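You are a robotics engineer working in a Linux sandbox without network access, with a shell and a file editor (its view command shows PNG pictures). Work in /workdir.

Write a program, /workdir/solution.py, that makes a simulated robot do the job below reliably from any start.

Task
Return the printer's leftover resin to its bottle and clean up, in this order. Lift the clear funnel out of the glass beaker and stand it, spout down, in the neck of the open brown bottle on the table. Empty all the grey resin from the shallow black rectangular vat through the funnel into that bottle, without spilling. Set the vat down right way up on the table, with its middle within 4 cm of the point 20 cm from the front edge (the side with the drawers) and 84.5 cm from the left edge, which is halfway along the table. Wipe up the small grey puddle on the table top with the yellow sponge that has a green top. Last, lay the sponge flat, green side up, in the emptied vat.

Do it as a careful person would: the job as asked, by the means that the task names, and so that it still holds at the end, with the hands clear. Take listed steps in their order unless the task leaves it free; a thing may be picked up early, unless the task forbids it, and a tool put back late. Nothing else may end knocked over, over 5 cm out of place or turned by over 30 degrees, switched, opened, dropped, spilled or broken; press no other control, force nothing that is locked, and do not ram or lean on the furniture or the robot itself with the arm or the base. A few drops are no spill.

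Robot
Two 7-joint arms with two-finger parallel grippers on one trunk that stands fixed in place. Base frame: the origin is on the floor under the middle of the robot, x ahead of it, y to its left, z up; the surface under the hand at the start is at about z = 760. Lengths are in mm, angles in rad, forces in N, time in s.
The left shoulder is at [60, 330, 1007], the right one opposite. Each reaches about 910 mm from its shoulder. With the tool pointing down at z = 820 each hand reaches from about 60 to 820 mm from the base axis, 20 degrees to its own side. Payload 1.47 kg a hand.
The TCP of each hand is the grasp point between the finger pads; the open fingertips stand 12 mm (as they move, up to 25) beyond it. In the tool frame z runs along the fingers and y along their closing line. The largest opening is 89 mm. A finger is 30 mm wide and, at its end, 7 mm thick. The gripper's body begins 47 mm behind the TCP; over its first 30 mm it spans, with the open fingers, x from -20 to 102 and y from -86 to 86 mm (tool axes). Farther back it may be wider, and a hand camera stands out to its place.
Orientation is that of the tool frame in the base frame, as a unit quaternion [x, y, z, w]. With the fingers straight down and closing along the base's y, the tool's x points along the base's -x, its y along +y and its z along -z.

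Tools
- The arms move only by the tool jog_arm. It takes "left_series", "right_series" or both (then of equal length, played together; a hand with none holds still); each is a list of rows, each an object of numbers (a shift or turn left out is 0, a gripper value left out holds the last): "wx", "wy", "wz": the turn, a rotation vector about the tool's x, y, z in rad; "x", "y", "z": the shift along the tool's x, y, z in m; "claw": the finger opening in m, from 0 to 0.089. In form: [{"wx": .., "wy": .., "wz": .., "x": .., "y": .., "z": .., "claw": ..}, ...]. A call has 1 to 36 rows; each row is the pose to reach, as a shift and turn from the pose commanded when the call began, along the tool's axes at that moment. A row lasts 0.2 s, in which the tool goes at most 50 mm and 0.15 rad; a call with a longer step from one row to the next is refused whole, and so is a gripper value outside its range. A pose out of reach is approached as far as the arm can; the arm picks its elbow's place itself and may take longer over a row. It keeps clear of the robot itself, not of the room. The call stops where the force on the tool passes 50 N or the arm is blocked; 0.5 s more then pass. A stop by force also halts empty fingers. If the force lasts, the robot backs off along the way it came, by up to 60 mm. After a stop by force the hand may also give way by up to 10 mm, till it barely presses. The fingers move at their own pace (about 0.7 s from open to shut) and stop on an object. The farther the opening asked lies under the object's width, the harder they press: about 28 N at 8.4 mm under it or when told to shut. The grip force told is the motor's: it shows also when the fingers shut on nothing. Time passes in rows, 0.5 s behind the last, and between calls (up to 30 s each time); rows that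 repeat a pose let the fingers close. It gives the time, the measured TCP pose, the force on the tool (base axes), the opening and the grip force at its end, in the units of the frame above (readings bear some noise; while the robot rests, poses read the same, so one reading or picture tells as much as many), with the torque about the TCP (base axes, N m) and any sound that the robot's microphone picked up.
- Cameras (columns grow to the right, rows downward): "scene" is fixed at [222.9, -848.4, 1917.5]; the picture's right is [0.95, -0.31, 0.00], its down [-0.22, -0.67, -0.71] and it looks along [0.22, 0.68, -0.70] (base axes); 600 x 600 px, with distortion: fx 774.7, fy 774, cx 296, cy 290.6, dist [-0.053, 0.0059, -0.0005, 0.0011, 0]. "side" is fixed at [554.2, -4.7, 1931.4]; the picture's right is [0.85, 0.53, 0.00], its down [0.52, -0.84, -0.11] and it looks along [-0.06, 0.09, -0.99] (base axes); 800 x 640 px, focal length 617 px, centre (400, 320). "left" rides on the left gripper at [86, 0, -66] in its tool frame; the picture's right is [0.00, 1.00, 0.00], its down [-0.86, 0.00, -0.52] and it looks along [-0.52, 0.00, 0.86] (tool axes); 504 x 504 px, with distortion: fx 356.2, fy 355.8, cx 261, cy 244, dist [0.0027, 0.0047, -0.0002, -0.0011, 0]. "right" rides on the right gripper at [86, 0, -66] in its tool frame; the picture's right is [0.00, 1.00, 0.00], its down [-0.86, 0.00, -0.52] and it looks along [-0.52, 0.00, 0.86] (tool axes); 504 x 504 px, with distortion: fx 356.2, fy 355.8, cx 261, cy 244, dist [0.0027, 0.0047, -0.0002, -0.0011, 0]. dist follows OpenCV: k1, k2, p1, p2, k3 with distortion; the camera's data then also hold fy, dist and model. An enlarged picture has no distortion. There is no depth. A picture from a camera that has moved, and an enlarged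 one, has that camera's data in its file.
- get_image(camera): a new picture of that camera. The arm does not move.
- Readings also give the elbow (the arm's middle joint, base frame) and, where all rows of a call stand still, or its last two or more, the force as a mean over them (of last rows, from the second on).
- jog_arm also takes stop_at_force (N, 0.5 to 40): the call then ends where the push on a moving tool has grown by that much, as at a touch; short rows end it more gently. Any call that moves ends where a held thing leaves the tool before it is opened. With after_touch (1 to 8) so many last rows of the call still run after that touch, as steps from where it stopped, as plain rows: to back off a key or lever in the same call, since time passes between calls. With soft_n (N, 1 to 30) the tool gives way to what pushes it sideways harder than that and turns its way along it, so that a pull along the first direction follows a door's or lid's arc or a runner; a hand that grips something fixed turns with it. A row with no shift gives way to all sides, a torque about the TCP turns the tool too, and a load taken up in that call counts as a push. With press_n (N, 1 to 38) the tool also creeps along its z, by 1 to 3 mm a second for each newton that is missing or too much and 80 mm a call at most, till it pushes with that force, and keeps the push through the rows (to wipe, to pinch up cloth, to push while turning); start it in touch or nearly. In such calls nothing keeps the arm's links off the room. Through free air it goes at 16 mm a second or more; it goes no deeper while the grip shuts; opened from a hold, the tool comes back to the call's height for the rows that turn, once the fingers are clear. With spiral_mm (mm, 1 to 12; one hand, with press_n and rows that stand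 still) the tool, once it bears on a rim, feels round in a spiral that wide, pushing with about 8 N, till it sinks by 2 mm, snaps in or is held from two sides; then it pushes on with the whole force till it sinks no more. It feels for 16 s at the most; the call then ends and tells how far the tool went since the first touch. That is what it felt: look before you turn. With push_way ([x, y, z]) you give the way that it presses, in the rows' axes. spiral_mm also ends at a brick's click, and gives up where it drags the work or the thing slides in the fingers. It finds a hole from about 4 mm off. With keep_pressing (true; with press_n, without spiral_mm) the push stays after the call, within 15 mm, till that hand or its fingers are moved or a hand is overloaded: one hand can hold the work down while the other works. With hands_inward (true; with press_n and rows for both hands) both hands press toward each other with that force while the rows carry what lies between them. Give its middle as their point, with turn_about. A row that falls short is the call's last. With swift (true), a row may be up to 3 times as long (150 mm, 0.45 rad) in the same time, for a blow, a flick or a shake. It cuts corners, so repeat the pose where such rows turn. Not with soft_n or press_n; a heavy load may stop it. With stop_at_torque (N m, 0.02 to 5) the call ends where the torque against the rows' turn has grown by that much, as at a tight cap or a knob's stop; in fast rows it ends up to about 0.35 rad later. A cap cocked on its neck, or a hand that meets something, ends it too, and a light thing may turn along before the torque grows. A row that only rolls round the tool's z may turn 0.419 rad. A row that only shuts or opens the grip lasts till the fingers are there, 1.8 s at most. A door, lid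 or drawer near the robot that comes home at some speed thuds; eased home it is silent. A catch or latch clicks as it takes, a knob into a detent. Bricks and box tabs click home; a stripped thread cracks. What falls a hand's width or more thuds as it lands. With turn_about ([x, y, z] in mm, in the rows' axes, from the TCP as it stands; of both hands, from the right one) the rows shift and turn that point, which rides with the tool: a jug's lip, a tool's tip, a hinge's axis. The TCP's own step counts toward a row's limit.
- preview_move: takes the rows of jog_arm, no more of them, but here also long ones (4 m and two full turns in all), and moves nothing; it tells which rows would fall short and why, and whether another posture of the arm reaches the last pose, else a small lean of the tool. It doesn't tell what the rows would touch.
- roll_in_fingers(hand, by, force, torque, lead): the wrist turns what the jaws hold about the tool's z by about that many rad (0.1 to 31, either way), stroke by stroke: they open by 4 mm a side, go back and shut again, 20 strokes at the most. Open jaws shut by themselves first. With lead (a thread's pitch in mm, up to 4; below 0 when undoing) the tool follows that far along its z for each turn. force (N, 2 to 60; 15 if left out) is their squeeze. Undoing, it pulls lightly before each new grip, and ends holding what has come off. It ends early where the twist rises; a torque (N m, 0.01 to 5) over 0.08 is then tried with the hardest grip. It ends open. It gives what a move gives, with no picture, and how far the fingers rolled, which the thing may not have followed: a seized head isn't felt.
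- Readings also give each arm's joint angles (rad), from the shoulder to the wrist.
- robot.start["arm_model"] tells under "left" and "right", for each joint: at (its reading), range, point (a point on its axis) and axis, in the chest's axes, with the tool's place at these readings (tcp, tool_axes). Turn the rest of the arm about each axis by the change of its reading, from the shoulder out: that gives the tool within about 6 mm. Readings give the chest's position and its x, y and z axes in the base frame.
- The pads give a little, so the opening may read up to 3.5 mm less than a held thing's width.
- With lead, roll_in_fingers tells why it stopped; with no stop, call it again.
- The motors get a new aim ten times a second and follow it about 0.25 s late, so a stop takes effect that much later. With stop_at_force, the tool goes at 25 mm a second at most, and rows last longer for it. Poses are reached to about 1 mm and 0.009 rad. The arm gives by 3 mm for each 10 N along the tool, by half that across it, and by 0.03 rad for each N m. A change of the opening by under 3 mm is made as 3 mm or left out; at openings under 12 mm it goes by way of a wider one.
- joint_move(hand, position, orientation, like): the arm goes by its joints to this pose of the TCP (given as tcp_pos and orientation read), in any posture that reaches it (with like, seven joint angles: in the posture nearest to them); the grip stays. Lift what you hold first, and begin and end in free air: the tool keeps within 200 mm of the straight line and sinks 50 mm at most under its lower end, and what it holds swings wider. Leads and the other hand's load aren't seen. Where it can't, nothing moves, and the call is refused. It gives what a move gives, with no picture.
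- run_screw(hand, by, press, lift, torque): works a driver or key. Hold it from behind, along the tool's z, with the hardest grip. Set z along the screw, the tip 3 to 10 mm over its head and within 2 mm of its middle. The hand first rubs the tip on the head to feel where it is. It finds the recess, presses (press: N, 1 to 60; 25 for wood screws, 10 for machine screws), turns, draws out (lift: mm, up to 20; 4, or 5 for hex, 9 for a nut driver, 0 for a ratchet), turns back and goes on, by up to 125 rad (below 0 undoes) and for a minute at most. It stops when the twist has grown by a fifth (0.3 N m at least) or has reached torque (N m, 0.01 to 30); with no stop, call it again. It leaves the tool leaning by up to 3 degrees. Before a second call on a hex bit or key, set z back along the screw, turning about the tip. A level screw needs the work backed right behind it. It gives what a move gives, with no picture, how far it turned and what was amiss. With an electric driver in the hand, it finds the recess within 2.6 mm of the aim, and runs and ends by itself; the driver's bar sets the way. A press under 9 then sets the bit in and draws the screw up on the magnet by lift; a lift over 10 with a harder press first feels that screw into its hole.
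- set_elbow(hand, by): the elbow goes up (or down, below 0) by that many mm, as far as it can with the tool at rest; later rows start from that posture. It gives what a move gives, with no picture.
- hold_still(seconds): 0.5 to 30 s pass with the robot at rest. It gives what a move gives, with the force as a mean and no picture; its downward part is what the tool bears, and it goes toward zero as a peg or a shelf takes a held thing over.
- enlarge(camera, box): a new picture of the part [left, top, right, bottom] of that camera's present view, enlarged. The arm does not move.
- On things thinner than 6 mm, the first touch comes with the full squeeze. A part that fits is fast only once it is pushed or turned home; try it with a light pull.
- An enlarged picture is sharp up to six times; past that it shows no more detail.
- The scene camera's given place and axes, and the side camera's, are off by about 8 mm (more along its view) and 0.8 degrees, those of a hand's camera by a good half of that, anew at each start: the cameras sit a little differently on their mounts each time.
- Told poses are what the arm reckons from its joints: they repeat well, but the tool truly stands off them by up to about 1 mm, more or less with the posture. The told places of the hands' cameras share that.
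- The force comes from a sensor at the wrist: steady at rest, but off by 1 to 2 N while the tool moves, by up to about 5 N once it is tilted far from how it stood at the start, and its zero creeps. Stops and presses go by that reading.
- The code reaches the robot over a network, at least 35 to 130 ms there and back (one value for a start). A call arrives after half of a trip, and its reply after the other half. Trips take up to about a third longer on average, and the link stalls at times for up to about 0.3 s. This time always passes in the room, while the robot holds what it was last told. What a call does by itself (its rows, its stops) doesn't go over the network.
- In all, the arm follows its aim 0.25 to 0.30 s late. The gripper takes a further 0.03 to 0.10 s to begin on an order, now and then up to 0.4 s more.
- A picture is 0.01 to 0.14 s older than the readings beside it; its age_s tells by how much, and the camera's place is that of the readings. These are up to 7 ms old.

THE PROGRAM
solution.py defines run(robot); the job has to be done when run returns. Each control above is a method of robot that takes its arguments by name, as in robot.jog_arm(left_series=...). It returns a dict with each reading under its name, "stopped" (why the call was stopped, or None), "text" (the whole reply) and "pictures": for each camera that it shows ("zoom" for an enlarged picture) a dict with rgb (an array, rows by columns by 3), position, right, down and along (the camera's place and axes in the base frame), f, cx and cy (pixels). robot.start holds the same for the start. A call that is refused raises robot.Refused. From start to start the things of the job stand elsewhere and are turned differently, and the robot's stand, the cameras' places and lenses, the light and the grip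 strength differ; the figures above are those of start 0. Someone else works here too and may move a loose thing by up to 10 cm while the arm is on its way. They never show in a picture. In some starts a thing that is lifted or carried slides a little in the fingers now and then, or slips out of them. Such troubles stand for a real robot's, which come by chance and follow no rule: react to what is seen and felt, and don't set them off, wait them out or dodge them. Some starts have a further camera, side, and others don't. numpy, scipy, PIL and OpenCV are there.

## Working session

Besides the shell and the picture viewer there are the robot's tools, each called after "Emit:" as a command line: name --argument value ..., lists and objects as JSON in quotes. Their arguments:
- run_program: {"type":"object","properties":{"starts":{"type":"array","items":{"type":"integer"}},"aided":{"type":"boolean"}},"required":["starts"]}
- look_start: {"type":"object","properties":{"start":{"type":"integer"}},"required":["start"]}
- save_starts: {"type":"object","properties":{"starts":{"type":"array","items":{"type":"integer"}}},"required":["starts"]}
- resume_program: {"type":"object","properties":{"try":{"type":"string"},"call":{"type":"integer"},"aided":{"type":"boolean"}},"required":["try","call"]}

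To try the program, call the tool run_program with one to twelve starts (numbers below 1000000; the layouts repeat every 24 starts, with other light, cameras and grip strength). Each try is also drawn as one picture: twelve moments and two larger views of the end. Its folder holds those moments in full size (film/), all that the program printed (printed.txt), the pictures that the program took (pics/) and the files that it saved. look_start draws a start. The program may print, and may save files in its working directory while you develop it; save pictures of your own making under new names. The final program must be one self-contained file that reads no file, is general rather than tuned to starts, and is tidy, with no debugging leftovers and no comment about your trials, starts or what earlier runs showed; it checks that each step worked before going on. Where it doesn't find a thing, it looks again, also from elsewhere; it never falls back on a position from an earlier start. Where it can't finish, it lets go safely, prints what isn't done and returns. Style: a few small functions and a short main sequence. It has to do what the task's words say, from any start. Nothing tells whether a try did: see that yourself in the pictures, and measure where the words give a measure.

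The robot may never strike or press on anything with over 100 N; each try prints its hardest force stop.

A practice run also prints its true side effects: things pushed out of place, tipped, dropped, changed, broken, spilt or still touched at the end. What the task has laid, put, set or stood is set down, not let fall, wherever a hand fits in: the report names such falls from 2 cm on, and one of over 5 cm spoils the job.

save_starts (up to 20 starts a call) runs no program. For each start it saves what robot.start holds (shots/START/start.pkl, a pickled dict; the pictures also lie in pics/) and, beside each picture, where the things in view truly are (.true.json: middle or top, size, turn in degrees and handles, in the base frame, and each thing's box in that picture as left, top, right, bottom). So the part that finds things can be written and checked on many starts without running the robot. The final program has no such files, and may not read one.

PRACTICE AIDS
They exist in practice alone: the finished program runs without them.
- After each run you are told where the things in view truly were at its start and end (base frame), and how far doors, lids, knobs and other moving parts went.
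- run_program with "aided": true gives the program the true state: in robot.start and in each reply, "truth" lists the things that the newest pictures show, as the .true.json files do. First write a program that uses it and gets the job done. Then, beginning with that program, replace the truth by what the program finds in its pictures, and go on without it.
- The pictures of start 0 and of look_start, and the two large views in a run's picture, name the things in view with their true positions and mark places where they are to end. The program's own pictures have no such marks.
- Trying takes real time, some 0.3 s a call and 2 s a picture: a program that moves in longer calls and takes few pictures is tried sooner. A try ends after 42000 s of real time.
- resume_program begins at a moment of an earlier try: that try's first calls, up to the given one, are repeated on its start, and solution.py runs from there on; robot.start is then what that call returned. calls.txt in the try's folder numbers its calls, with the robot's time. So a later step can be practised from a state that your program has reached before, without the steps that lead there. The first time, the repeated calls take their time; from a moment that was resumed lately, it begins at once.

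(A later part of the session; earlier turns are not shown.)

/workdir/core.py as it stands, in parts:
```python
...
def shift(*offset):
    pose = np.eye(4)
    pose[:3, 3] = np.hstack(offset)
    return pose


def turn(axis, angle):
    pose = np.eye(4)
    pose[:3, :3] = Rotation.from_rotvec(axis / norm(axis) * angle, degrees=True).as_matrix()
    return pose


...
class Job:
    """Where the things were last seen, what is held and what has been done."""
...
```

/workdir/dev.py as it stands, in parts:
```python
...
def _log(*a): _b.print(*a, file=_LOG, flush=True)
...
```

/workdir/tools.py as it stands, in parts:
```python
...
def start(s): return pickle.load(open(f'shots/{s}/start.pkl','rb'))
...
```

View /workdir/v/a.png

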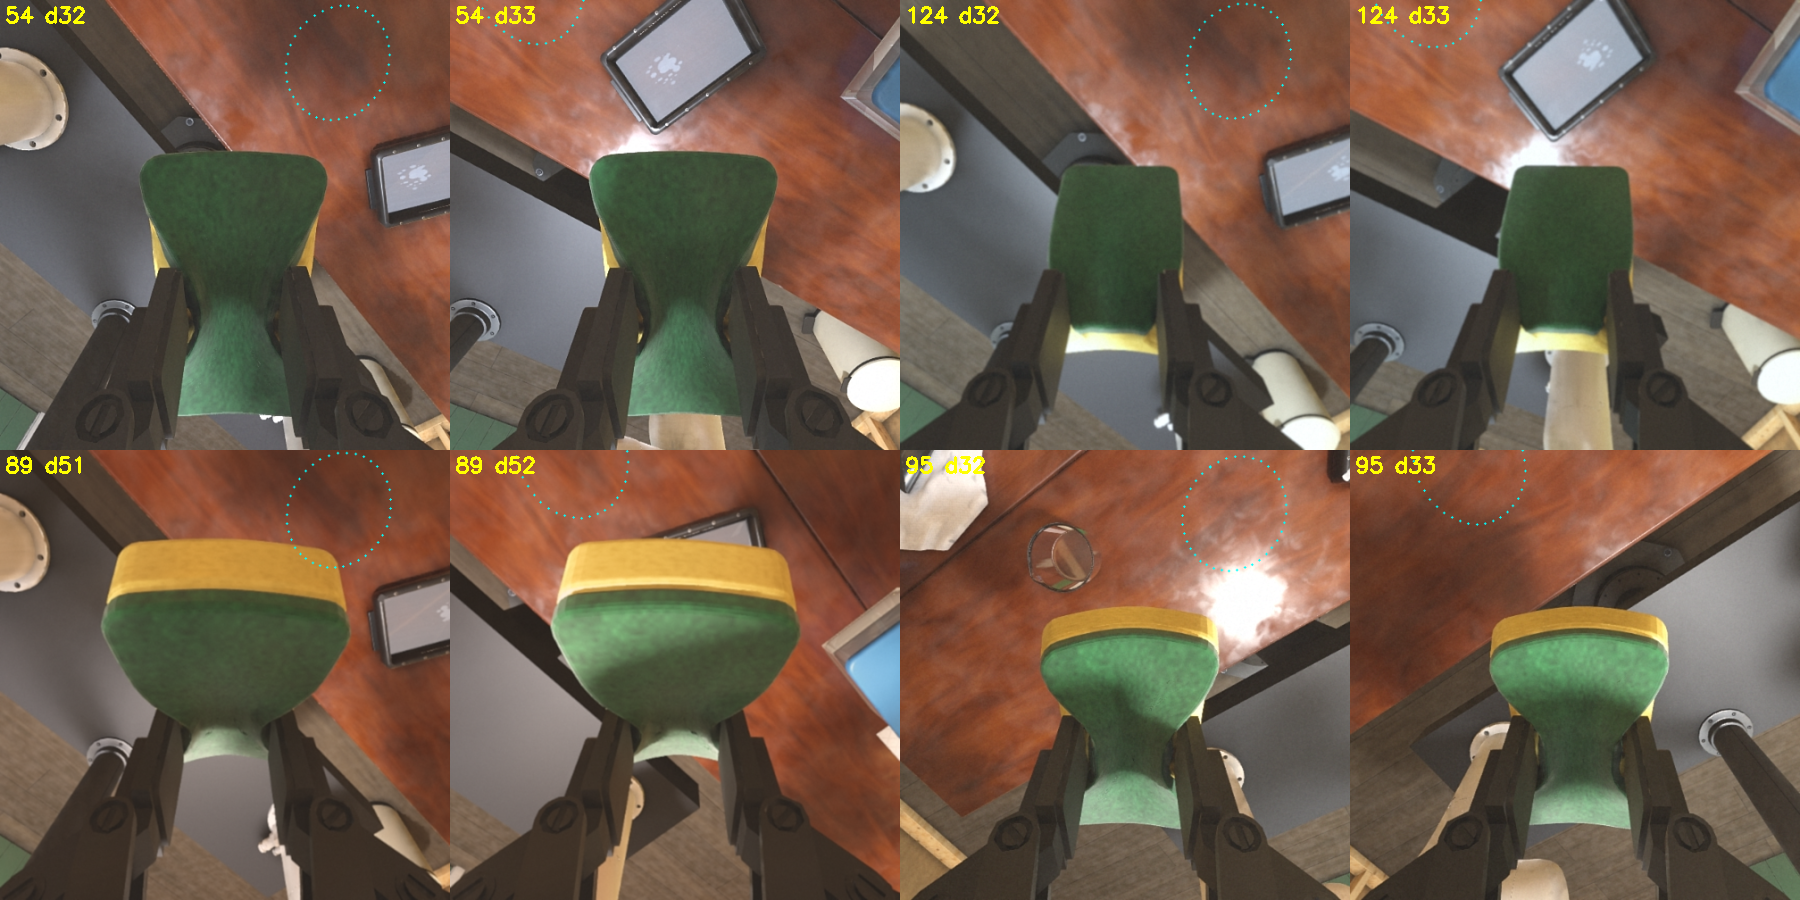

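```bash
cd /workdir && cat > x2.py <<'E'

_survey, _put, _RNG = Job.survey, Job.put, []
def _off(job, name):
    if not _RNG: _RNG.append(np.random.default_rng(int(10 * job.robot.start["left_tcp_pos"][0])))
    d = turn(Z, _RNG[0].uniform(0, 360))[:3, 0] * _RNG[0].uniform(60, 100)
    job.at[name] = shift(d) @ job.at[name]; _log('## FAKE', name, np.round(d))
def _s(self):
    _survey(self)
    if self.surveys == 1:
        for name in ('funnel', 'bottle', 'vat', 'sponge'): _off(self, name)
def _p(self, pose):
    name = self.held; _put(self, pose)
    if name == 'funnel': _off(self, name)
Job.survey, Job.put = _s, _p
E
cat core.py dev.py x2.py > solution.py && python -c "import solution" && rm -f log.txt
```

```text
(no output)
```

Emit:
run_program --starts '[2,5,7,12,22]' --aided true

```text
start 2: the program ran to its end; ended at 395 s after 123 calls; force stops 0; side effects: none; picture: runs/023_start2/film.png
truly, at the start (base frame, mm): funnel middle [490.0, 295.0, 831.0], turned -90.0 degrees; resin bottle top [658.0, 220.0, 764.0], turned 98.0 degrees; resin vat middle [508.0, -155.0, 773.0], turned 108.0 degrees; grey resin bottle middle [658.0, 220.0, 844.0], turned 98.0 degrees; table top top [632.0, -87.0, 760.0], turned -90.0 degrees; sponge middle [520.0, 180.0, 776.0]; vat top [508.0, -155.0, 764.0], turned 108.0 degrees
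truly, at the end (base frame, mm): funnel middle [657.0, 216.0, 934.0], turned -102.0 degrees; resin vat middle [436.0, -88.0, 773.0], turned 156.0 degrees; grey resin bottle middle [658.0, 220.0, 844.0], turned 98.0 degrees; table top top [632.0, -87.0, 760.0], turned -90.0 degrees; sponge middle [438.0, -89.0, 778.0]; vat top [436.0, -88.0, 764.0], turned 156.0 degrees; wash tub lid middle [565.0, -362.0, 852.0], turned -90.0 degrees; lab beaker middle [490.0, 301.0, 807.0], turned -92.0 degrees; alcohol wash tub middle [565.0, -362.0, 802.0], turned -90.0 degrees; clean paper towel middle [585.0, -578.0, 760.0], its own corners [[486.0, -476.0, 760.0], [494.0, -686.0, 760.0], [683.0, -680.0, 760.0], [676.0, -470.0, 760.0]], 100% lying open
truly, parts that move: lamp swing arm turns from 0 (shut) to 80 (open) degrees: 80 at the start, 80 to 80 on the way, 80 at the end; easel back leg turns from 0 (shut) to 34 (open) degrees: -0 at the start, -0 to -0 on the way, -0 at the end; right vat clamp turns from 0 (shut) to 90 (open) degrees: 0 at the start, 0 to 0 on the way, 0 at the end; printer carriage slides from -88 (shut) to 55 (open) mm: -0 at the start, -0 to -0 on the way, -0 at the end; printer power switch slides from 0 (shut) to 9 (open) mm: -0 at the start, -0 to -0 on the way, -0 at the end; printer print button slides from 0 (shut) to 2 (open) mm: -0 at the start, -0 to -0 on the way, -0 at the end; printer clean button slides from 0 (shut) to 2 (open) mm: -0 at the start, -0 to -0 on the way, -0 at the end; spray trigger turns from 0 (shut) to 26 (open) degrees: -0 at the start, -0 to -0 on the way, -0 at the end
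Done.

start 5: the program ran to its end; ended at 684 s after 217 calls; force stops 0; side effects: none; picture: runs/023_start5/film.png
truly, at the start (base frame, mm): funnel middle [540.0, 245.0, 831.0], turned -90.0 degrees; resin vat middle [529.0, -221.0, 773.0], turned -86.0 degrees; grey resin bottle middle [707.0, 156.0, 844.0], turned -12.0 degrees; table top top [682.0, -137.0, 760.0], turned -90.0 degrees; sponge middle [405.0, 202.0, 776.0]; vat top [529.0, -221.0, 764.0], turned -86.0 degrees
truly, at the end (base frame, mm): funnel middle [707.0, 152.0, 934.0], turned -94.0 degrees; resin vat middle [488.0, -141.0, 773.0], turned -23.0 degrees; grey resin bottle middle [707.0, 156.0, 844.0], turned -12.0 degrees; table top top [682.0, -137.0, 760.0], turned -90.0 degrees; sponge middle [487.0, -139.0, 778.0]; vat top [488.0, -141.0, 764.0], turned -23.0 degrees; wash tub lid middle [615.0, -412.0, 852.0], turned -90.0 degrees
truly, parts that move: easel back leg turns from 0 (shut) to 34 (open) degrees: -0 at the start, -0 to -0 on the way, -0 at the end; left table drawer slides from 0 (shut) to 330 (open) mm: 0 at the start, 0 to 0 on the way, 0 at the end; right vat clamp turns from 0 (shut) to 90 (open) degrees: 0 at the start, 0 to 0 on the way, 0 at the end; printer carriage slides from -88 (shut) to 55 (open) mm: -0 at the start, -0 to -0 on the way, -0 at the end; left vat clamp turns from 0 (shut) to 90 (open) degrees: 0 at the start, 0 to 0 on the way, 0 at the end; printer print button slides from 0 (shut) to 2 (open) mm: -0 at the start, -0 to -0 on the way, -0 at the end; printer clean button slides from 0 (shut) to 2 (open) mm: -0 at the start, -0 to -0 on the way, -0 at the end; printer home button slides from 0 (shut) to 2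 (open) mm: -0 at the start, -0 to -0 on the way, -0 at the end
Looking again: stopped in row 13 (left hand): the held thing left the tool;
Looking again: the vat has slid in the fingers
Looking again: the vat has slid in the fingers
Done.

start 7: the program ran to its end; ended at 443 s after 135 calls; force stops 0; side effects: none; picture: runs/023_start7/film.png
truly, at the start (base frame, mm): funnel middle [440.0, 246.0, 831.0], turned -90.0 degrees; resin vat middle [495.0, -201.0, 773.0], turned 44.0 degrees; grey resin bottle middle [610.0, 158.0, 844.0], turned -106.0 degrees; table top top [582.0, -136.0, 760.0], turned -90.0 degrees; sponge middle [459.0, 30.0, 776.0]; vat top [495.0, -201.0, 764.0], turned 44.0 degrees; lamp swing arm middle [682.0, -370.0, 1241.0], turned to 80.0 degrees (shut 0.0, open 80.0); spray trigger middle [621.0, -366.0, 924.0], turned to -0.0 degrees (shut 0.0, open 26.0)
truly, at the end (base frame, mm): funnel middle [610.0, 154.0, 934.0], turned -91.0 degrees; resin vat middle [385.0, -137.0, 773.0], turned 152.0 degrees; grey resin bottle middle [610.0, 158.0, 844.0], turned -106.0 degrees; table top top [582.0, -136.0, 760.0], turned -90.0 degrees; sponge middle [387.0, -139.0, 778.0]; vat top [385.0, -137.0, 764.0], turned 152.0 degrees; wash tub lid middle [515.0, -412.0, 852.0], turned -90.0 degrees; alcohol wash tub middle [515.0, -412.0, 802.0], turned -90.0 degrees; printed plaque middle [603.0, 541.0, 844.0], turned -121.0 degrees; spray trigger middle [621.0, -366.0, 924.0], turned to -0.0 degrees (shut 0.0, open 26.0); lab beaker middle [438.0, 252.0, 807.0], turned -90.0 degrees; clean paper towel middle [535.0, -628.0, 760.0], its own corners [[436.0, -526.0, 760.0], [444.0, -736.0, 760.0], [634.0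, -730.0, 760.0], [626.0, -520.0, 760.0]], 100% lying open
truly, parts that move: lamp swing arm turns from 0 (shut) to 80 (open) degrees: 80 at the start, 80 to 80 on the way, 80 at the end; spray trigger turns from 0 (shut) to 26 (open) degrees: -0 at the start, -0 to -0 on the way, -0 at the end; easel back leg turns from 0 (shut) to 34 (open) degrees: -0 at the start, -0 to -0 on the way, -0 at the end; right vat clamp turns from 0 (shut) to 90 (open) degrees: 0 at the start, 0 to 0 on the way, 0 at the end; printer carriage slides from -88 (shut) to 55 (open) mm: -0 at the start, -0 to -0 on the way, -0 at the end; printer power switch slides from 0 (shut) to 9 (open) mm: -0 at the start, -0 to -0 on the way, -0 at the end; left table drawer slides from 0 (shut) to 330 (open) mm: 0 at the start, 0 to 0 on the way, 0 at the end; printer print button slides from 0 (shut) to 2 (open) mm: -0 at the start, -0 to -0 on the way, -0 at the end
Looking again: the vat is not to be seen where it should be
Done.

start 12: the program ran to its end; ended at 381 s after 125 calls; force stops 0; side effects: none; picture: runs/023_start12/film.png
truly, at the start (base frame, mm): funnel middle [540.0, 295.0, 831.0], turned -90.0 degrees; resin bottle top [723.0, 147.0, 764.0], turned 178.0 degrees; resin vat middle [568.0, -179.0, 773.0], turned -21.0 degrees; grey resin bottle middle [723.0, 147.0, 844.0], turned 178.0 degrees; table top top [682.0, -87.0, 760.0], turned -90.0 degrees; sponge middle [424.0, 322.0, 776.0]; vat top [568.0, -179.0, 764.0], turned -21.0 degrees
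truly, at the end (base frame, mm): funnel middle [722.0, 142.0, 934.0], turned -102.0 degrees; resin vat middle [487.0, -93.0, 773.0], turned -22.0 degrees; grey resin bottle middle [723.0, 147.0, 844.0], turned 178.0 degrees; table top top [682.0, -87.0, 760.0], turned -90.0 degrees; sponge middle [486.0, -89.0, 778.0]; vat top [487.0, -93.0, 764.0], turned -22.0 degrees; wash tub lid middle [615.0, -362.0, 852.0], turned -90.0 degrees; lab beaker middle [539.0, 302.0, 807.0], turned -91.0 degrees
truly, parts that move: spray trigger turns from 0 (shut) to 26 (open) degrees: -0 at the start, -0 to -0 on the way, -0 at the end; left table drawer slides from 0 (shut) to 330 (open) mm: 0 at the start, 0 to 0 on the way, 0 at the end; easel back leg turns from 0 (shut) to 34 (open) degrees: -0 at the start, -0 to -0 on the way, -0 at the end; right vat clamp turns from 0 (shut) to 90 (open) degrees: 0 at the start, 0 to 0 on the way, 0 at the end; printer power switch slides from 0 (shut) to 9 (open) mm: -0 at the start, -0 to -0 on the way, -0 at the end; printer print button slides from 0 (shut) to 2 (open) mm: -0 at the start, -0 to -0 on the way, -0 at the end; middle table drawer slides from 0 (shut) to 330 (open) mm: 0 at the start, 0 to 0 on the way, 0 at the end; lamp swing arm turns from 0 (shut) to 80 (open) degrees: 80 at the start, 80 to 80 on the way, 80 at the end
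Done.

start 22: the program ran to its end; ended at 593 s after 185 calls; force stops 0; side effects: none; picture: runs/023_start22/film.png
truly, at the start (base frame, mm): funnel middle [490.0, 296.0, 831.0], turned -90.0 degrees; resin vat middle [482.0, -147.0, 773.0], turned 12.0 degrees; grey resin bottle middle [632.0, 188.0, 844.0], turned -22.0 degrees; table top top [633.0, -86.0, 760.0], turned -90.0 degrees; sponge middle [340.0, 293.0, 776.0]; vat top [482.0, -147.0, 764.0], turned 12.0 degrees
truly, at the end (base frame, mm): funnel middle [631.0, 184.0, 934.0], turned -102.0 degrees; resin vat middle [437.0, -93.0, 773.0], turned -25.0 degrees; grey resin bottle middle [632.0, 188.0, 844.0], turned -22.0 degrees; table top top [633.0, -86.0, 760.0], turned -90.0 degrees; sponge middle [440.0, -97.0, 778.0]; vat top [437.0, -93.0, 764.0], turned -25.0 degrees; wash tub lid middle [565.0, -362.0, 852.0], turned -90.0 degrees; lab beaker middle [490.0, 299.0, 807.0], turned -96.0 degrees; alcohol wash tub middle [565.0, -362.0, 802.0], turned -90.0 degrees
truly, parts that move: lamp swing arm turns from 0 (shut) to 80 (open) degrees: 80 at the start, 80 to 80 on the way, 80 at the end; left table drawer slides from 0 (shut) to 330 (open) mm: 0 at the start, 0 to 0 on the way, 0 at the end; easel back leg turns from 0 (shut) to 34 (open) degrees: -0 at the start, -0 to -0 on the way, -0 at the end; right vat clamp turns from 0 (shut) to 90 (open) degrees: 0 at the start, 0 to 0 on the way, 0 at the end; left vat clamp turns from 0 (shut) to 90 (open) degrees: 0 at the start, 0 to 0 on the way, 0 at the end; printer print button slides from 0 (shut) to 2 (open) mm: -0 at the start, -0 to -0 on the way, -0 at the end; printer clean button slides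 from 0 (shut) to 2 (open) mm: -0 at the start, -0 to -0 on the way, -0 at the end; printer carriage slides from -88 (shut) to 55 (open) mm: -0 at the start, -0 to -0 on the way, -0 at the end
Looking again: the bottle is not to be seen where it should be
Looking again: the vat has slid in the fingers
Done.
```

```bash
cd /workdir && cp core.py solution.py; grep -c leant runs/023_*/log.txt; for s in 5 22; do echo "== $s"; grep "^##\|check_vat_grip\|vat_slide\|survey res\|locate bottle" runs/023_start$s/log.txt | cut -c1-125; done
```

```text
runs/023_start12/log.txt:0
runs/023_start2/log.txt:0
runs/023_start22/log.txt:0
runs/023_start5/log.txt:0
runs/023_start7/log.txt:0
== 5
## FAKE funnel [68. -7.  0.]
## FAKE bottle [26. 75.  0.]
## FAKE vat [ 48. -49.   0.]
## FAKE sponge [ 37. -49.   0.]
    fit locate bottle [705. 158. 928.] yaw0 tilt0 q0.72 d [-33. -72.   0.] ERR [-2.  2.  0.]
    fit locate bottle [704. 157. 928.] yaw0 tilt0 q0.65 d [-1. -1.  0.] ERR [-3.  1.  0.]
## FAKE funnel [ 19. -67.   0.]
look 18 check_vat_grip res[ 530 -221  893] t1
    fit vat_slide vat [ 531. -220.  878.] yaw-86 tilt0 q0.86 d [-0.  2. -2.] ERR [ 1.  1. -2.]
## Looking again: stopped in row 13 (left hand): the held thing left the tool; the commanded pose is now the measured one
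look 19 survey res[ 438 -202  773] t0
look 28 check_vat_grip res[ 439 -201  892] t1
    fit vat_slide vat [ 439. -200.  877.] yaw-50 tilt0 q0.39 d [ 2. -1. -3.] ERR [-0.  1. -2.]
## Looking again: the vat has slid in the fingers
look 29 survey res[ 489 -142  773] t0
look 38 check_vat_grip res[ 488 -142  889] t1
    fit vat_slide vat [ 488. -141.  877.] yaw-23 tilt2 q0.74 d [-1.  1. -4.] ERR [0. 1. 1.]
look 39 check_vat_grip res[ 485 -138 1009] t4
    fit vat_slide vat [ 485. -137.  997.] yaw-16 tilt5 q0.69 d [-2.  1. -8.] ERR [0. 1. 1.]
## Looking again: the vat has slid in the fingers
look 40 survey res[ 487 -139  773] t0
look 49 check_vat_grip res[ 487 -138  893] t1
    fit vat_slide vat [ 487. -138.  877.] yaw-23 tilt0 q0.69 d [ 2. -1. -3.] ERR [ 0.  0. -2.]
look 50 check_vat_grip res[ 487 -140 1019] t1
    fit vat_slide vat [ 487. -140. 1004.] yaw-15 tilt1 q0.73 d [ 1. -1. -2.] ERR [ 0.  0. -2.]
look 51 check_vat_grip res[ 606   63 1018] t1
    fit vat_slide vat [ 605.   63. 1002.] yaw-15 tilt1 q0.73 d [ 1. -1. -2.] ERR [-1.  0. -2.]
    fit vat_slide vat [ 634.   95. 1016.] yaw8 tilt15 q0.76 d [ 1. -1. -2.] ERR [-2. -3. -2.]
    fit vat_slide vat [ 682.   73. 1033.] yaw39 tilt31 q0.57 d [ 1. -1. -2.] ERR [-0. -7.  0.]
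    fit vat_slide vat [ 714.   85. 1051.] yaw59 tilt46 q0.53 d [ 1. -1. -2.] ERR [ 4. -8.  2.]
    fit vat_slide vat [ 718.  108. 1069.] yaw62 tilt65 q0.58 d [ 1. -1. -2.] ERR [ 7. -8.  6.]
    fit vat_slide vat [ 699.  133. 1078.] yaw49 tilt89 q0.59 d [ 1. -1. -3.] ERR [ 9. -9. 11.]
## Done.
== 22
## FAKE funnel [-56.  49.   0.]
## FAKE bottle [20. 91.  0.]
## FAKE vat [71. 52.  0.]
## FAKE sponge [-75. -12.   0.]
    fit locate bottle [763. 330. 928.] yaw0 tilt0 q0.25 d [108.  49.   0.] ERR [131. 142.   0.]
## Looking again: the bottle is not to be seen where it should be
    fit locate bottle [632. 187. 928.] yaw0 tilt0 q0.65 d [-2. -2.  0.] ERR [ 0. -1.  0.]
    fit locate bottle [632. 187. 928.] yaw0 tilt0 q0.68 d [ 0. -0.  0.] ERR [ 0. -1.  0.]
## FAKE funnel [15. 76.  0.]
look 27 check_vat_grip res[ 483 -147  893] t1
    fit vat_slide vat [ 484. -147.  881.] yaw14 tilt1 q0.93 d [ 0. -1.  0.] ERR [ 1. -0.  1.]
look 28 check_vat_grip res[ 438  -94 1022] t2
    fit vat_slide vat [ 438.  -94. 1010.] yaw-6 tilt1 q0.87 d [ 1. -1.  0.] ERR [0. 0. 1.]
look 29 check_vat_grip res[ 564  155 1014] t3
    fit vat_slide vat [ 565.  155. 1004.] yaw-6 tilt2 q0.86 d [ 1. -1. -6.] ERR [1. 0. 3.]
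## Looking again: the vat has slid in the fingers
look 30 survey res[437 -95 773] t0
look 39 check_vat_grip res[438 -93 893] t1
    fit vat_slide vat [439. -91. 881.] yaw-24 tilt0 q0.87 d [-1.  2.  1.] ERR [1. 2. 1.]
look 40 check_vat_grip res[ 436  -91 1025] t1
    fit vat_slide vat [ 437.  -90. 1013.] yaw-14 tilt1 q0.86 d [-0.  2.  1.] ERR [1. 1. 1.]
look 41 check_vat_grip res[ 591  318 1021] t1
    fit vat_slide vat [ 591.  320. 1009.] yaw-14 tilt0 q0.80 d [-1.  2. -2.] ERR [0. 2. 1.]
    fit vat_slide vat [ 602.  279. 1021.] yaw-37 tilt15 q0.85 d [-1.  2. -2.] ERR [0. 5. 2.]
    fit vat_slide vat [ 654.  275. 1039.] yaw-68 tilt30 q0.86 d [-1.  2. -1.] ERR [4. 7. 4.]
    fit vat_slide vat [ 677.  251. 1056.] yaw-87 tilt45 q0.75 d [-0.  2. -1.] ERR [8. 6. 6.]
    fit vat_slide vat [ 670.  229. 1073.] yaw-90 tilt65 q0.76 d [-1.  2. -2.] ERR [11.  6. 10.]
    fit vat_slide vat [ 641.  215. 1082.] yaw-78 tilt88 q0.66 d [-1.  2. -2.] ERR [12.  6. 15.]
## Done.
```

Emit:
run_program --starts '[132,133,134,135,136,137,138,139,140,141,142,143]' --aided false

```text
start 132: the program ran to its end; ended at 505 s after 151 calls; force stops 0; side effects: none; picture: runs/024_start132/film.png
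truly, at the start (base frame, mm): funnel middle [540.0, 296.0, 831.0], turned -90.0 degrees; resin bottle top [723.0, 147.0, 764.0], turned 178.0 degrees; resin vat middle [568.0, -179.0, 773.0], turned -21.0 degrees; grey resin bottle middle [723.0, 147.0, 844.0], turned 178.0 degrees; table top top [683.0, -86.0, 760.0], turned -90.0 degrees; sponge middle [424.0, 322.0, 776.0]; vat top [568.0, -179.0, 764.0], turned -21.0 degrees
truly, at the end (base frame, mm): funnel middle [722.0, 142.0, 934.0], turned -103.0 degrees; resin vat middle [486.0, -88.0, 773.0], turned -23.0 degrees; grey resin bottle middle [723.0, 147.0, 844.0], turned 178.0 degrees; table top top [683.0, -86.0, 760.0], turned -90.0 degrees; sponge middle [483.0, -88.0, 778.0]; vat top [486.0, -88.0, 764.0], turned -23.0 degrees; wash tub lid middle [615.0, -362.0, 852.0], turned -90.0 degrees; lab beaker middle [540.0, 301.0, 807.0], turned -93.0 degrees
truly, parts that move: spray trigger turns from 0 (shut) to 26 (open) degrees: -0 at the start, -0 to -0 on the way, -0 at the end; printer up button slides from 0 (shut) to 2 (open) mm: -0 at the start, -0 to -0 on the way, -0 at the end; printer home button slides from 0 (shut) to 2 (open) mm: -0 at the start, -0 to -0 on the way, -0 at the end; printer clean button slides from 0 (shut) to 2 (open) mm: -0 at the start, -0 to -0 on the way, -0 at the end; right vat clamp turns from 0 (shut) to 90 (open) degrees: 0 at the start, 0 to 0 on the way, 0 at the end; printer power switch slides from 0 (shut) to 9 (open) mm: -0 at the start, -0 to -0 on the way, -0 at the end; printer print button slides from 0 (shut) to 2 (open) mm: -0 at the start, -0 to -0 on the way, -0 at the end; lamp button slides from 0 (shut) to 2 (open) mm: -0 at the start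, -0 to -0 on the way, -0 at the end
Looking again: the vat has slid in the fingers
Done.

start 133: the program ran to its end; ended at 481 s after 145 calls; force stops 0; side effects: none; picture: runs/024_start133/film.png
truly, at the start (base frame, mm): funnel middle [540.0, 245.0, 831.0], turned -90.0 degrees; resin bottle top [785.0, -86.0, 764.0], turned -59.0 degrees; resin vat middle [533.0, -231.0, 773.0], turned -3.0 degrees; grey resin bottle middle [785.0, -86.0, 844.0], turned -59.0 degrees; table top top [682.0, -137.0, 760.0], turned -90.0 degrees; sponge middle [406.0, 213.0, 776.0]; vat top [533.0, -231.0, 764.0], turned -3.0 degrees; lab beaker middle [540.0, 252.0, 807.0], turned -90.0 degrees
truly, at the end (base frame, mm): funnel middle [784.0, -90.0, 934.0], turned -109.0 degrees; resin vat middle [484.0, -139.0, 773.0], turned -25.0 degrees; grey resin bottle middle [785.0, -86.0, 844.0], turned -59.0 degrees; table top top [682.0, -137.0, 760.0], turned -90.0 degrees; sponge middle [479.0, -142.0, 778.0]; vat top [484.0, -139.0, 764.0], turned -25.0 degrees; wash tub lid middle [615.0, -412.0, 852.0], turned -90.0 degrees
truly, parts that move: easel back leg turns from 0 (shut) to 34 (open) degrees: -0 at the start, -0 to -0 on the way, -0 at the end; spray trigger turns from 0 (shut) to 26 (open) degrees: -0 at the start, -0 to -0 on the way, -0 at the end; lamp swing arm turns from 0 (shut) to 80 (open) degrees: 80 at the start, 80 to 80 on the way, 80 at the end; right vat clamp turns from 0 (shut) to 90 (open) degrees: 0 at the start, 0 to 0 on the way, 0 at the end; printer power switch slides from 0 (shut) to 9 (open) mm: -0 at the start, -0 to -0 on the way, -0 at the end; printer print button slides from 0 (shut) to 2 (open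) mm: -0 at the start, -0 to -0 on the way, -0 at the end
Looking again: the vat has slid in the fingers
Done.

start 134: the program ran to its end; ended at 353 s after 111 calls; force stops 0; side effects: none; picture: runs/024_start134/film.png
truly, at the start (base frame, mm): funnel middle [540.0, 246.0, 831.0], turned -90.0 degrees; resin vat middle [531.0, -209.0, 773.0], turned -149.0 degrees; grey resin bottle middle [723.0, 97.0, 844.0], turned 178.0 degrees; table top top [683.0, -136.0, 760.0], turned -90.0 degrees; sponge middle [618.0, 131.0, 776.0]; vat top [531.0, -209.0, 764.0], turned -149.0 degrees
truly, at the end (base frame, mm): funnel middle [722.0, 92.0, 933.0], turned -98.0 degrees; resin vat middle [485.0, -139.0, 773.0], turned 157.0 degrees; grey resin bottle middle [723.0, 97.0, 844.0], turned 178.0 degrees; table top top [683.0, -136.0, 760.0], turned -90.0 degrees; sponge middle [488.0, -137.0, 778.0]; vat top [485.0, -139.0, 764.0], turned 157.0 degrees; wash tub lid middle [615.0, -412.0, 852.0], turned -90.0 degrees
truly, parts that move: easel back leg turns from 0 (shut) to 34 (open) degrees: -0 at the start, -0 to -0 on the way, -0 at the end; right vat clamp turns from 0 (shut) to 90 (open) degrees: 0 at the start, 0 to 0 on the way, 0 at the end; printer power switch slides from 0 (shut) to 9 (open) mm: -0 at the start, -0 to -0 on the way, -0 at the end; printer carriage slides from -88 (shut) to 55 (open) mm: -0 at the start, -0 to -0 on the way, -0 at the end; middle table drawer slides from 0 (shut) to 330 (open) mm: 0 at the start, 0 to 0 on the way, 0 at the end; spray trigger turns from 0 (shut) to 26 (open) degrees: -0 at the start, -0 to -0 on the way, -0 at the end; printer print button slides from 0 (shut) to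 2 (open) mm: -0 at the start, -0 to -0 on the way, -0 at the end; left vat clamp turns from 0 (shut) to 90 (open) degrees: 0 at the start, 0 to 0 on the way, 0 at the end
Done.

start 135: the program ran to its end; ended at 364 s after 113 calls; force stops 0; side effects: none; picture: runs/024_start135/film.png
truly, at the start (base frame, mm): funnel middle [490.0, 245.0, 831.0], turned -90.0 degrees; resin bottle top [555.0, 129.0, 764.0], turned -74.0 degrees; resin vat middle [514.0, -204.0, 773.0], turned -90.0 degrees; grey resin bottle middle [555.0, 129.0, 844.0], turned -74.0 degrees; table top top [632.0, -137.0, 760.0], turned -90.0 degrees; sponge middle [319.0, 186.0, 776.0]; vat top [514.0, -204.0, 764.0], turned -90.0 degrees; lab beaker middle [490.0, 252.0, 807.0], turned -90.0 degrees
truly, at the end (base frame, mm): funnel middle [554.0, 125.0, 933.0], turned -104.0 degrees; resin bottle top [555.0, 129.0, 764.0], turned -74.0 degrees; resin vat middle [434.0, -140.0, 773.0], turned -26.0 degrees; grey resin bottle middle [555.0, 129.0, 844.0], turned -74.0 degrees; table top top [632.0, -137.0, 760.0], turned -90.0 degrees; sponge middle [431.0, -143.0, 778.0]; vat top [434.0, -140.0, 764.0], turned -26.0 degrees; wash tub lid middle [565.0, -412.0, 852.0], turned -90.0 degrees; alcohol wash tub middle [565.0, -412.0, 802.0], turned -90.0 degrees; lab beaker middle [490.0, 251.0, 807.0], turned -93.0 degrees; printed plaque middle [653.0, 541.0, 844.0], turned -121.0 degrees
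truly, parts that move: spray trigger turns from 0 (shut) to 26 (open) degrees: -0 at the start, -0 to -0 on the way, -0 at the end; lamp swing arm turns from 0 (shut) to 80 (open) degrees: 80 at the start, 80 to 80 on the way, 80 at the end; left table drawer slides from 0 (shut) to 330 (open) mm: 0 at the start, 0 to 0 on the way, 0 at the end; easel back leg turns from 0 (shut) to 34 (open) degrees: -0 at the start, -0 to -0 on the way, -0 at the end; right vat clamp turns from 0 (shut) to 90 (open) degrees: 0 at the start, 0 to 0 on the way, 0 at the end; printer power switch slides from 0 (shut) to 9 (open) mm: -0 at the start, -0 to -0 on the way, -0 at the end; printer print button slides from 0 (shut) to 2 (open) mm: -0 at the start, -0 to -0 on the way, -0 at the end; printer clean button slides from 0 (shut) to 2 (open) mm: -0 at the start, -0 to -0 on the way, -0 at the end
Done.

start 136: the program ran to its end; ended at 375 s after 115 calls; force stops 0; side effects: none; picture: runs/024_start136/film.png
truly, at the start (base frame, mm): funnel middle [490.0, 245.0, 831.0], turned -90.0 degrees; resin vat middle [515.0, -204.0, 773.0], turned 108.0 degrees; grey resin bottle middle [572.0, 145.0, 844.0], turned 93.0 degrees; table top top [632.0, -137.0, 760.0], turned -90.0 degrees; sponge middle [328.0, 227.0, 776.0]; vat top [515.0, -204.0, 764.0], turned 108.0 degrees
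truly, at the end (base frame, mm): funnel middle [571.0, 141.0, 934.0], turned -102.0 degrees; resin vat middle [432.0, -140.0, 773.0], turned 154.0 degrees; grey resin bottle middle [572.0, 145.0, 844.0], turned 93.0 degrees; table top top [632.0, -137.0, 760.0], turned -90.0 degrees; sponge middle [430.0, -142.0, 778.0]; vat top [432.0, -140.0, 764.0], turned 154.0 degrees; wash tub lid middle [565.0, -412.0, 852.0], turned -90.0 degrees; alcohol wash tub middle [565.0, -412.0, 802.0], turned -90.0 degrees; lab beaker middle [490.0, 251.0, 807.0], turned -93.0 degrees; printed plaque middle [653.0, 541.0, 844.0], turned -121.0 degrees
truly, parts that move: spray trigger turns from 0 (shut) to 26 (open) degrees: -0 at the start, -0 to -0 on the way, -0 at the end; lamp swing arm turns from 0 (shut) to 80 (open) degrees: 80 at the start, 80 to 80 on the way, 80 at the end; left table drawer slides from 0 (shut) to 330 (open) mm: 0 at the start, 0 to 0 on the way, 0 at the end; easel back leg turns from 0 (shut) to 34 (open) degrees: -0 at the start, -0 to -0 on the way, -0 at the end; printer clean button slides from 0 (shut) to 2 (open) mm: -0 at the start, -0 to -0 on the way, -0 at the end; printer home button slides from 0 (shut) to 2 (open) mm: -0 at the start, -0 to -0 on the way, -0 at the end; printer print button slides from 0 (shut) to 2 (open) mm: -0 at the start, -0 to -0 on the way, -0 at the end; printer power switch slides from 0 (shut) to 9 (open) mm: -0 at the start, -0 to -0 on the way, -0 at the end
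Done.

start 137: the program ran to its end; ended at 459 s after 140 calls; force stops 0; side effects: resin bottle/cap was pushed out of place; picture: runs/024_start137/film.png
truly, at the start (base frame, mm): funnel middle [490.0, 245.0, 831.0], turned -90.0 degrees; resin vat middle [513.0, -183.0, 773.0], turned 175.0 degrees; grey resin bottle middle [669.0, 134.0, 844.0], turned -180.0 degrees; table top top [632.0, -137.0, 760.0], turned -90.0 degrees; sponge middle [556.0, 140.0, 776.0]; vat top [513.0, -183.0, 764.0], turned 175.0 degrees; lab beaker middle [490.0, 252.0, 807.0], turned -90.0 degrees
truly, at the end (base frame, mm): funnel middle [669.0, 131.0, 933.0], turned -88.0 degrees; resin vat middle [435.0, -133.0, 773.0], turned 154.0 degrees; grey resin bottle middle [669.0, 135.0, 844.0], turned -180.0 degrees; table top top [632.0, -137.0, 760.0], turned -90.0 degrees; sponge middle [441.0, -137.0, 778.0]; vat top [435.0, -133.0, 764.0], turned 154.0 degrees; wash tub lid middle [565.0, -412.0, 852.0], turned -90.0 degrees; alcohol wash tub middle [565.0, -412.0, 802.0], turned -90.0 degrees; lab beaker middle [490.0, 252.0, 807.0], turned -90.0 degrees
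truly, parts that move: spray trigger turns from 0 (shut) to 26 (open) degrees: -0 at the start, -0 to -0 on the way, -0 at the end; lamp swing arm turns from 0 (shut) to 80 (open) degrees: 80 at the start, 80 to 80 on the way, 80 at the end; left table drawer slides from 0 (shut) to 330 (open) mm: 0 at the start, 0 to 0 on the way, 0 at the end; easel back leg turns from 0 (shut) to 34 (open) degrees: -0 at the start, -0 to -0 on the way, -0 at the end; right vat clamp turns from 0 (shut) to 90 (open) degrees: 0 at the start, 0 to 0 on the way, 0 at the end; printer power switch slides from 0 (shut) to 9 (open) mm: -0 at the start, -0 to -0 on the way, -0 at the end; printer print button slides from 0 (shut) to 2 (open) mm: -0 at the start, -0 to -0 on the way, -0 at the end; printer clean button slides from 0 (shut) to 2 (open) mm: -0 at the start, -0 to -0 on the way, -0 at the end
Looking again: stopped in row 25 (left hand): the held thing left the tool; the commanded pose is now the measured one
Done.

start 138: the program ran to its end; ended at 458 s after 139 calls; force stops 0; side effects: none; picture: runs/024_start138/film.png
truly, at the start (base frame, mm): funnel middle [490.0, 245.0, 831.0], turned -90.0 degrees; resin vat middle [490.0, -244.0, 773.0], turned -172.0 degrees; grey resin bottle middle [614.0, 154.0, 844.0], turned 155.0 degrees; table top top [632.0, -137.0, 760.0], turned -90.0 degrees; sponge middle [302.0, 246.0, 776.0]; vat top [490.0, -244.0, 764.0], turned -172.0 degrees; lab beaker middle [490.0, 252.0, 807.0], turned -90.0 degrees
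truly, at the end (base frame, mm): funnel middle [613.0, 149.0, 934.0], turned -102.0 degrees; resin vat middle [435.0, -143.0, 773.0], turned 155.0 degrees; grey resin bottle middle [614.0, 154.0, 844.0], turned 155.0 degrees; table top top [632.0, -137.0, 760.0], turned -90.0 degrees; sponge middle [436.0, -142.0, 778.0]; vat top [435.0, -143.0, 764.0], turned 155.0 degrees; wash tub lid middle [565.0, -412.0, 852.0], turned -90.0 degrees; alcohol wash tub middle [565.0, -412.0, 802.0], turned -90.0 degrees; lab beaker middle [489.0, 252.0, 807.0], turned -91.0 degrees
truly, parts that move: lamp swing arm turns from 0 (shut) to 80 (open) degrees: 80 at the start, 80 to 80 on the way, 80 at the end; easel back leg turns from 0 (shut) to 34 (open) degrees: -0 at the start, -0 to -0 on the way, -0 at the end; printer up button slides from 0 (shut) to 2 (open) mm: -0 at the start, -0 to -0 on the way, -0 at the end; right vat clamp turns from 0 (shut) to 90 (open) degrees: 0 at the start, 0 to 0 on the way, 0 at the end; printer power switch slides from 0 (shut) to 9 (open) mm: -0 at the start, -0 to -0 on the way, -0 at the end; printer print button slides from 0 (shut) to 2 (open) mm: -0 at the start, -0 to -0 on the way, -0 at the end; printer clean button slides from 0 (shut) to 2 (open) mm: -0 at the start, -0 to -0 on the way, -0 at the end; middle table drawer slides from 0 (shut) to 330 (open) mm: 0 at the start, 0 to 0 on the way, 0 at the end
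Looking again: stopped in row 4 (left hand): the held thing left the tool; the commanded pose is now the measured one
Done.

start 139: the program ran to its end; ended at 1427 s after 376 calls; force stops 0; side effects: sponge tipped; sponge doesn't lie flat; picture: runs/024_start139/film.png
truly, at the start (base frame, mm): funnel middle [540.0, 195.0, 831.0], turned -90.0 degrees; resin vat middle [575.0, -270.0, 773.0], turned 92.0 degrees; grey resin bottle middle [723.0, 47.0, 844.0], turned 178.0 degrees; table top top [682.0, -187.0, 760.0], turned -90.0 degrees; sponge middle [570.0, 80.0, 776.0]; vat top [575.0, -270.0, 764.0], turned 92.0 degrees
truly, at the end (base frame, mm): funnel middle [722.0, 42.0, 933.0], turned -98.0 degrees; resin vat middle [487.0, -189.0, 773.0], turned 154.0 degrees; grey resin bottle middle [723.0, 47.0, 844.0], turned 178.0 degrees; table top top [682.0, -187.0, 760.0], turned -90.0 degrees; sponge middle [526.0, 75.0, 809.0]; vat top [487.0, -189.0, 764.0], turned 154.0 degrees; wash tub lid middle [615.0, -462.0, 852.0], turned -90.0 degrees
truly, parts that move: left table drawer slides from 0 (shut) to 330 (open) mm: 0 at the start, 0 to 0 on the way, 0 at the end; printer up button slides from 0 (shut) to 2 (open) mm: -0 at the start, -0 to -0 on the way, -0 at the end; printer home button slides from 0 (shut) to 2 (open) mm: -0 at the start, -0 to -0 on the way, -0 at the end; printer power switch slides from 0 (shut) to 9 (open) mm: -0 at the start, -0 to -0 on the way, -0 at the end; printer print button slides from 0 (shut) to 2 (open) mm: -0 at the start, -0 to -0 on the way, -0 at the end; printer clean button slides from 0 (shut) to 2 (open) mm: -0 at the start, -0 to -0 on the way, -0 at the end; middle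 table drawer slides from 0 (shut) to 330 (open) mm: 0 at the start, 0 to 0 on the way, 0 at the end; spray trigger turns from 0 (shut) to 26 (open) degrees: -0 at the start, -0 to -0 on the way, -0 at the end
Looking again: stopped in row 9 (left hand): the held thing left the tool; the commanded pose is now the measured one
Looking again: the left arm fell short
Looking again: the sponge has not been found
Looking again: the sponge has not been found
Looking again: the sponge has not been found
Looking again: the sponge has not been found
Looking again: the sponge has not been found
Looking again: the sponge has not been found
Looking again: the sponge has not been found
Looking again: the sponge has not been found
Looking again: the sponge has not been found
Looking again: the sponge has not been found
Looking again: the sponge has not been found
Looking again: the sponge has not been found
Looking again: the sponge has not been found
Looking again: the sponge has not been found
Looking again: the sponge has not been found
Looking again: the sponge has not been found
Not done: lay the sponge in the vat.

start 140: the program ran to its end; ended at 541 s after 170 calls; force stops 0; side effects: sponge was laid on the spill, not wiped over it; picture: runs/024_start140/film.png
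truly, at the start (base frame, mm): funnel middle [490.0, 196.0, 831.0], turned -90.0 degrees; resin vat middle [468.0, -203.0, 773.0], turned 101.0 degrees; grey resin bottle middle [641.0, 80.0, 844.0], turned 162.0 degrees; table top top [633.0, -186.0, 760.0], turned -90.0 degrees; sponge middle [520.0, 80.0, 776.0]; vat top [468.0, -203.0, 764.0], turned 101.0 degrees
truly, at the end (base frame, mm): funnel middle [640.0, 76.0, 934.0], turned -100.0 degrees; resin vat middle [435.0, -185.0, 773.0], turned 153.0 degrees; grey resin bottle middle [641.0, 80.0, 844.0], turned 162.0 degrees; table top top [633.0, -186.0, 760.0], turned -90.0 degrees; sponge middle [437.0, -187.0, 778.0]; vat top [435.0, -185.0, 764.0], turned 153.0 degrees; wash tub lid middle [565.0, -462.0, 852.0], turned -90.0 degrees; alcohol wash tub middle [565.0, -462.0, 802.0], turned -90.0 degrees; printed plaque middle [653.0, 491.0, 844.0], turned -121.0 degrees
truly, parts that move: spray trigger turns from 0 (shut) to 26 (open) degrees: -0 at the start, -0 to -0 on the way, -0 at the end; right vat clamp turns from 0 (shut) to 90 (open) degrees: 0 at the start, 0 to 0 on the way, 0 at the end; left table drawer slides from 0 (shut) to 330 (open) mm: 0 at the start, 0 to 0 on the way, 0 at the end; easel back leg turns from 0 (shut) to 34 (open) degrees: -0 at the start, -0 to -0 on the way, -0 at the end; printer power switch slides from 0 (shut) to 9 (open) mm: -0 at the start, -0 to -0 on the way, -0 at the end; printer print button slides from 0 (shut) to 2 (open) mm: -0 at the start, -0 to -0 on the way, -0 at the end; printer clean button slides from 0 (shut) to 2 (open) mm: -0 at the start, -0 to -0 on the way, -0 at the end; middle table drawer slides from 0 (shut) to 330 (open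) mm: 0 at the start, 0 to 0 on the way, 0 at the end
Looking again: the sponge doesn't come down on the puddle
Done.

start 141: the program ran to its end; ended at 367 s after 112 calls; force stops 0; side effects: none; picture: runs/024_start141/film.png
truly, at the start (base frame, mm): funnel middle [440.0, 245.0, 831.0], turned -90.0 degrees; resin vat middle [490.0, -208.0, 773.0], turned 93.0 degrees; grey resin bottle middle [609.0, 155.0, 844.0], turned 71.0 degrees; table top top [582.0, -137.0, 760.0], turned -90.0 degrees; sponge middle [470.0, 130.0, 776.0]; vat top [490.0, -208.0, 764.0], turned 93.0 degrees; lamp swing arm middle [682.0, -370.0, 1241.0], turned to 80.0 degrees (shut 0.0, open 80.0)
truly, at the end (base frame, mm): funnel middle [609.0, 150.0, 934.0], turned -94.0 degrees; resin vat middle [385.0, -138.0, 773.0], turned 152.0 degrees; grey resin bottle middle [609.0, 155.0, 844.0], turned 71.0 degrees; table top top [582.0, -137.0, 760.0], turned -90.0 degrees; sponge middle [389.0, -138.0, 778.0]; vat top [385.0, -138.0, 764.0], turned 152.0 degrees; wash tub lid middle [515.0, -412.0, 852.0], turned -90.0 degrees; alcohol wash tub middle [515.0, -412.0, 802.0], turned -90.0 degrees; spray trigger middle [621.0, -366.0, 924.0], turned to -0.0 degrees (shut 0.0, open 26.0); lab beaker middle [440.0, 252.0, 807.0], turned -90.0 degrees; clean paper towel middle [535.0, -628.0, 760.0], its own corners [[436.0, -526.0, 760.0], [444.0, -736.0, 760.0], [633.0, -730.0, 760.0], [626.0, -520.0, 760.0]], 100% lying open
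truly, parts that move: lamp swing arm turns from 0 (shut) to 80 (open) degrees: 80 at the start, 80 to 80 on the way, 80 at the end; easel back leg turns from 0 (shut) to 34 (open) degrees: -0 at the start, -0 to -0 on the way, -0 at the end; spray trigger turns from 0 (shut) to 26 (open) degrees: -0 at the start, -0 to -0 on the way, -0 at the end; right vat clamp turns from 0 (shut) to 90 (open) degrees: 0 at the start, 0 to 0 on the way, 0 at the end; printer power switch slides from 0 (shut) to 9 (open) mm: -0 at the start, -0 to -0 on the way, -0 at the end; left table drawer slides from 0 (shut) to 330 (open) mm: 0 at the start, 0 to 0 on the way, 0 at the end; printer print button slides from 0 (shut) to 2 (open) mm: -0 at the start, -0 to -0 on the way, -0 at the end; printer clean button slides from 0 (shut) to 2 (open) mm: -0 at the start, -0 to -0 on the way, -0 at the end
Done.

start 142: the program ran to its end; ended at 351 s after 111 calls; force stops 0; side effects: none; picture: runs/024_start142/film.png
truly, at the start (base frame, mm): funnel middle [490.0, 295.0, 831.0], turned -90.0 degrees; resin bottle top [632.0, 188.0, 764.0], turned -22.0 degrees; resin vat middle [482.0, -147.0, 773.0], turned 12.0 degrees; grey resin bottle middle [632.0, 188.0, 844.0], turned -22.0 degrees; table top top [632.0, -87.0, 760.0], turned -90.0 degrees; sponge middle [340.0, 293.0, 776.0]; vat top [482.0, -147.0, 764.0], turned 12.0 degrees; lamp swing arm middle [732.0, -320.0, 1241.0], turned to 80.0 degrees (shut 0.0, open 80.0)
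truly, at the end (base frame, mm): funnel middle [631.0, 184.0, 934.0], turned -103.0 degrees; resin bottle top [632.0, 188.0, 764.0], turned -22.0 degrees; resin vat middle [433.0, -86.0, 773.0], turned -24.0 degrees; grey resin bottle middle [632.0, 188.0, 844.0], turned -22.0 degrees; table top top [632.0, -87.0, 760.0], turned -90.0 degrees; sponge middle [434.0, -88.0, 778.0]; vat top [433.0, -86.0, 764.0], turned -24.0 degrees; wash tub lid middle [565.0, -362.0, 852.0], turned -90.0 degrees; lab beaker middle [489.0, 301.0, 807.0], turned -91.0 degrees; alcohol wash tub middle [565.0, -362.0, 802.0], turned -90.0 degrees
truly, parts that move: lamp swing arm turns from 0 (shut) to 80 (open) degrees: 80 at the start, 80 to 80 on the way, 80 at the end; spray trigger turns from 0 (shut) to 26 (open) degrees: -0 at the start, -0 to -0 on the way, -0 at the end; left table drawer slides from 0 (shut) to 330 (open) mm: 0 at the start, 0 to 0 on the way, 0 at the end; easel back leg turns from 0 (shut) to 34 (open) degrees: -0 at the start, -0 to -0 on the way, -0 at the end; right vat clamp turns from 0 (shut) to 90 (open) degrees: 0 at the start, 0 to 0 on the way, 0 at the end; printer power switch slides from 0 (shut) to 9 (open) mm: -0 at the start, -0 to -0 on the way, -0 at the end; printer print button slides from 0 (shut) to 2 (open) mm: -0 at the start, -0 to -0 on the way, -0 at the end; printer clean button slides from 0 (shut) to 2 (open) mm: -0 at the start, -0 to -0 on the way, -0 at the end
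Done.

start 143: the program ran to its end; ended at 486 s after 148 calls; force stops 0; side effects: none; picture: runs/024_start143/film.png
truly, at the start (base frame, mm): funnel middle [490.0, 295.0, 831.0], turned -90.0 degrees; resin vat middle [545.0, -132.0, 773.0], turned -162.0 degrees; grey resin bottle middle [689.0, 209.0, 844.0], turned -98.0 degrees; table top top [632.0, -87.0, 760.0], turned -90.0 degrees; sponge middle [570.0, 198.0, 776.0]; vat top [545.0, -132.0, 764.0], turned -162.0 degrees; lab beaker middle [490.0, 302.0, 807.0], turned -90.0 degrees
truly, at the end (base frame, mm): funnel middle [688.0, 205.0, 934.0], turned -106.0 degrees; resin vat middle [438.0, -90.0, 773.0], turned 156.0 degrees; grey resin bottle middle [689.0, 209.0, 844.0], turned -98.0 degrees; table top top [632.0, -87.0, 760.0], turned -90.0 degrees; sponge middle [437.0, -90.0, 778.0]; vat top [438.0, -90.0, 764.0], turned 156.0 degrees; wash tub lid middle [565.0, -362.0, 852.0], turned -90.0 degrees; lab beaker middle [491.0, 300.0, 807.0], turned -93.0 degrees; alcohol wash tub middle [565.0, -362.0, 802.0], turned -90.0 degrees; clean paper towel middle [585.0, -578.0, 760.0], its own corners [[486.0, -476.0, 760.0], [494.0, -686.0, 760.0], [683.0, -680.0, 760.0], [676.0, -470.0, 760.0]], 100% lying open
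truly, parts that move: spray trigger turns from 0 (shut) to 26 (open) degrees: -0 at the start, -0 to -0 on the way, -0 at the end; lamp swing arm turns from 0 (shut) to 80 (open) degrees: 80 at the start, 80 to 80 on the way, 80 at the end; easel back leg turns from 0 (shut) to 34 (open) degrees: -0 at the start, -0 to -0 on the way, -0 at the end; right vat clamp turns from 0 (shut) to 90 (open) degrees: 0 at the start, 0 to 0 on the way, 0 at the end; printer power switch slides from 0 (shut) to 9 (open) mm: -0 at the start, -0 to -0 on the way, -0 at the end; printer print button slides from 0 (shut) to 2 (open) mm: -0 at the start, -0 to -0 on the way, -0 at the end; printer clean button slides from 0 (shut) to 2 (open) mm: -0 at the start, -0 to -0 on the way, -0 at the end; printer home button slides from 0 (shut) to 2 (open) mm: -0 at the start, -0 to -0 on the way, -0 at the end
Looking again: stopped in row 7 (left hand): the held thing left the tool; the commanded pose is now the measured one
Done.
```

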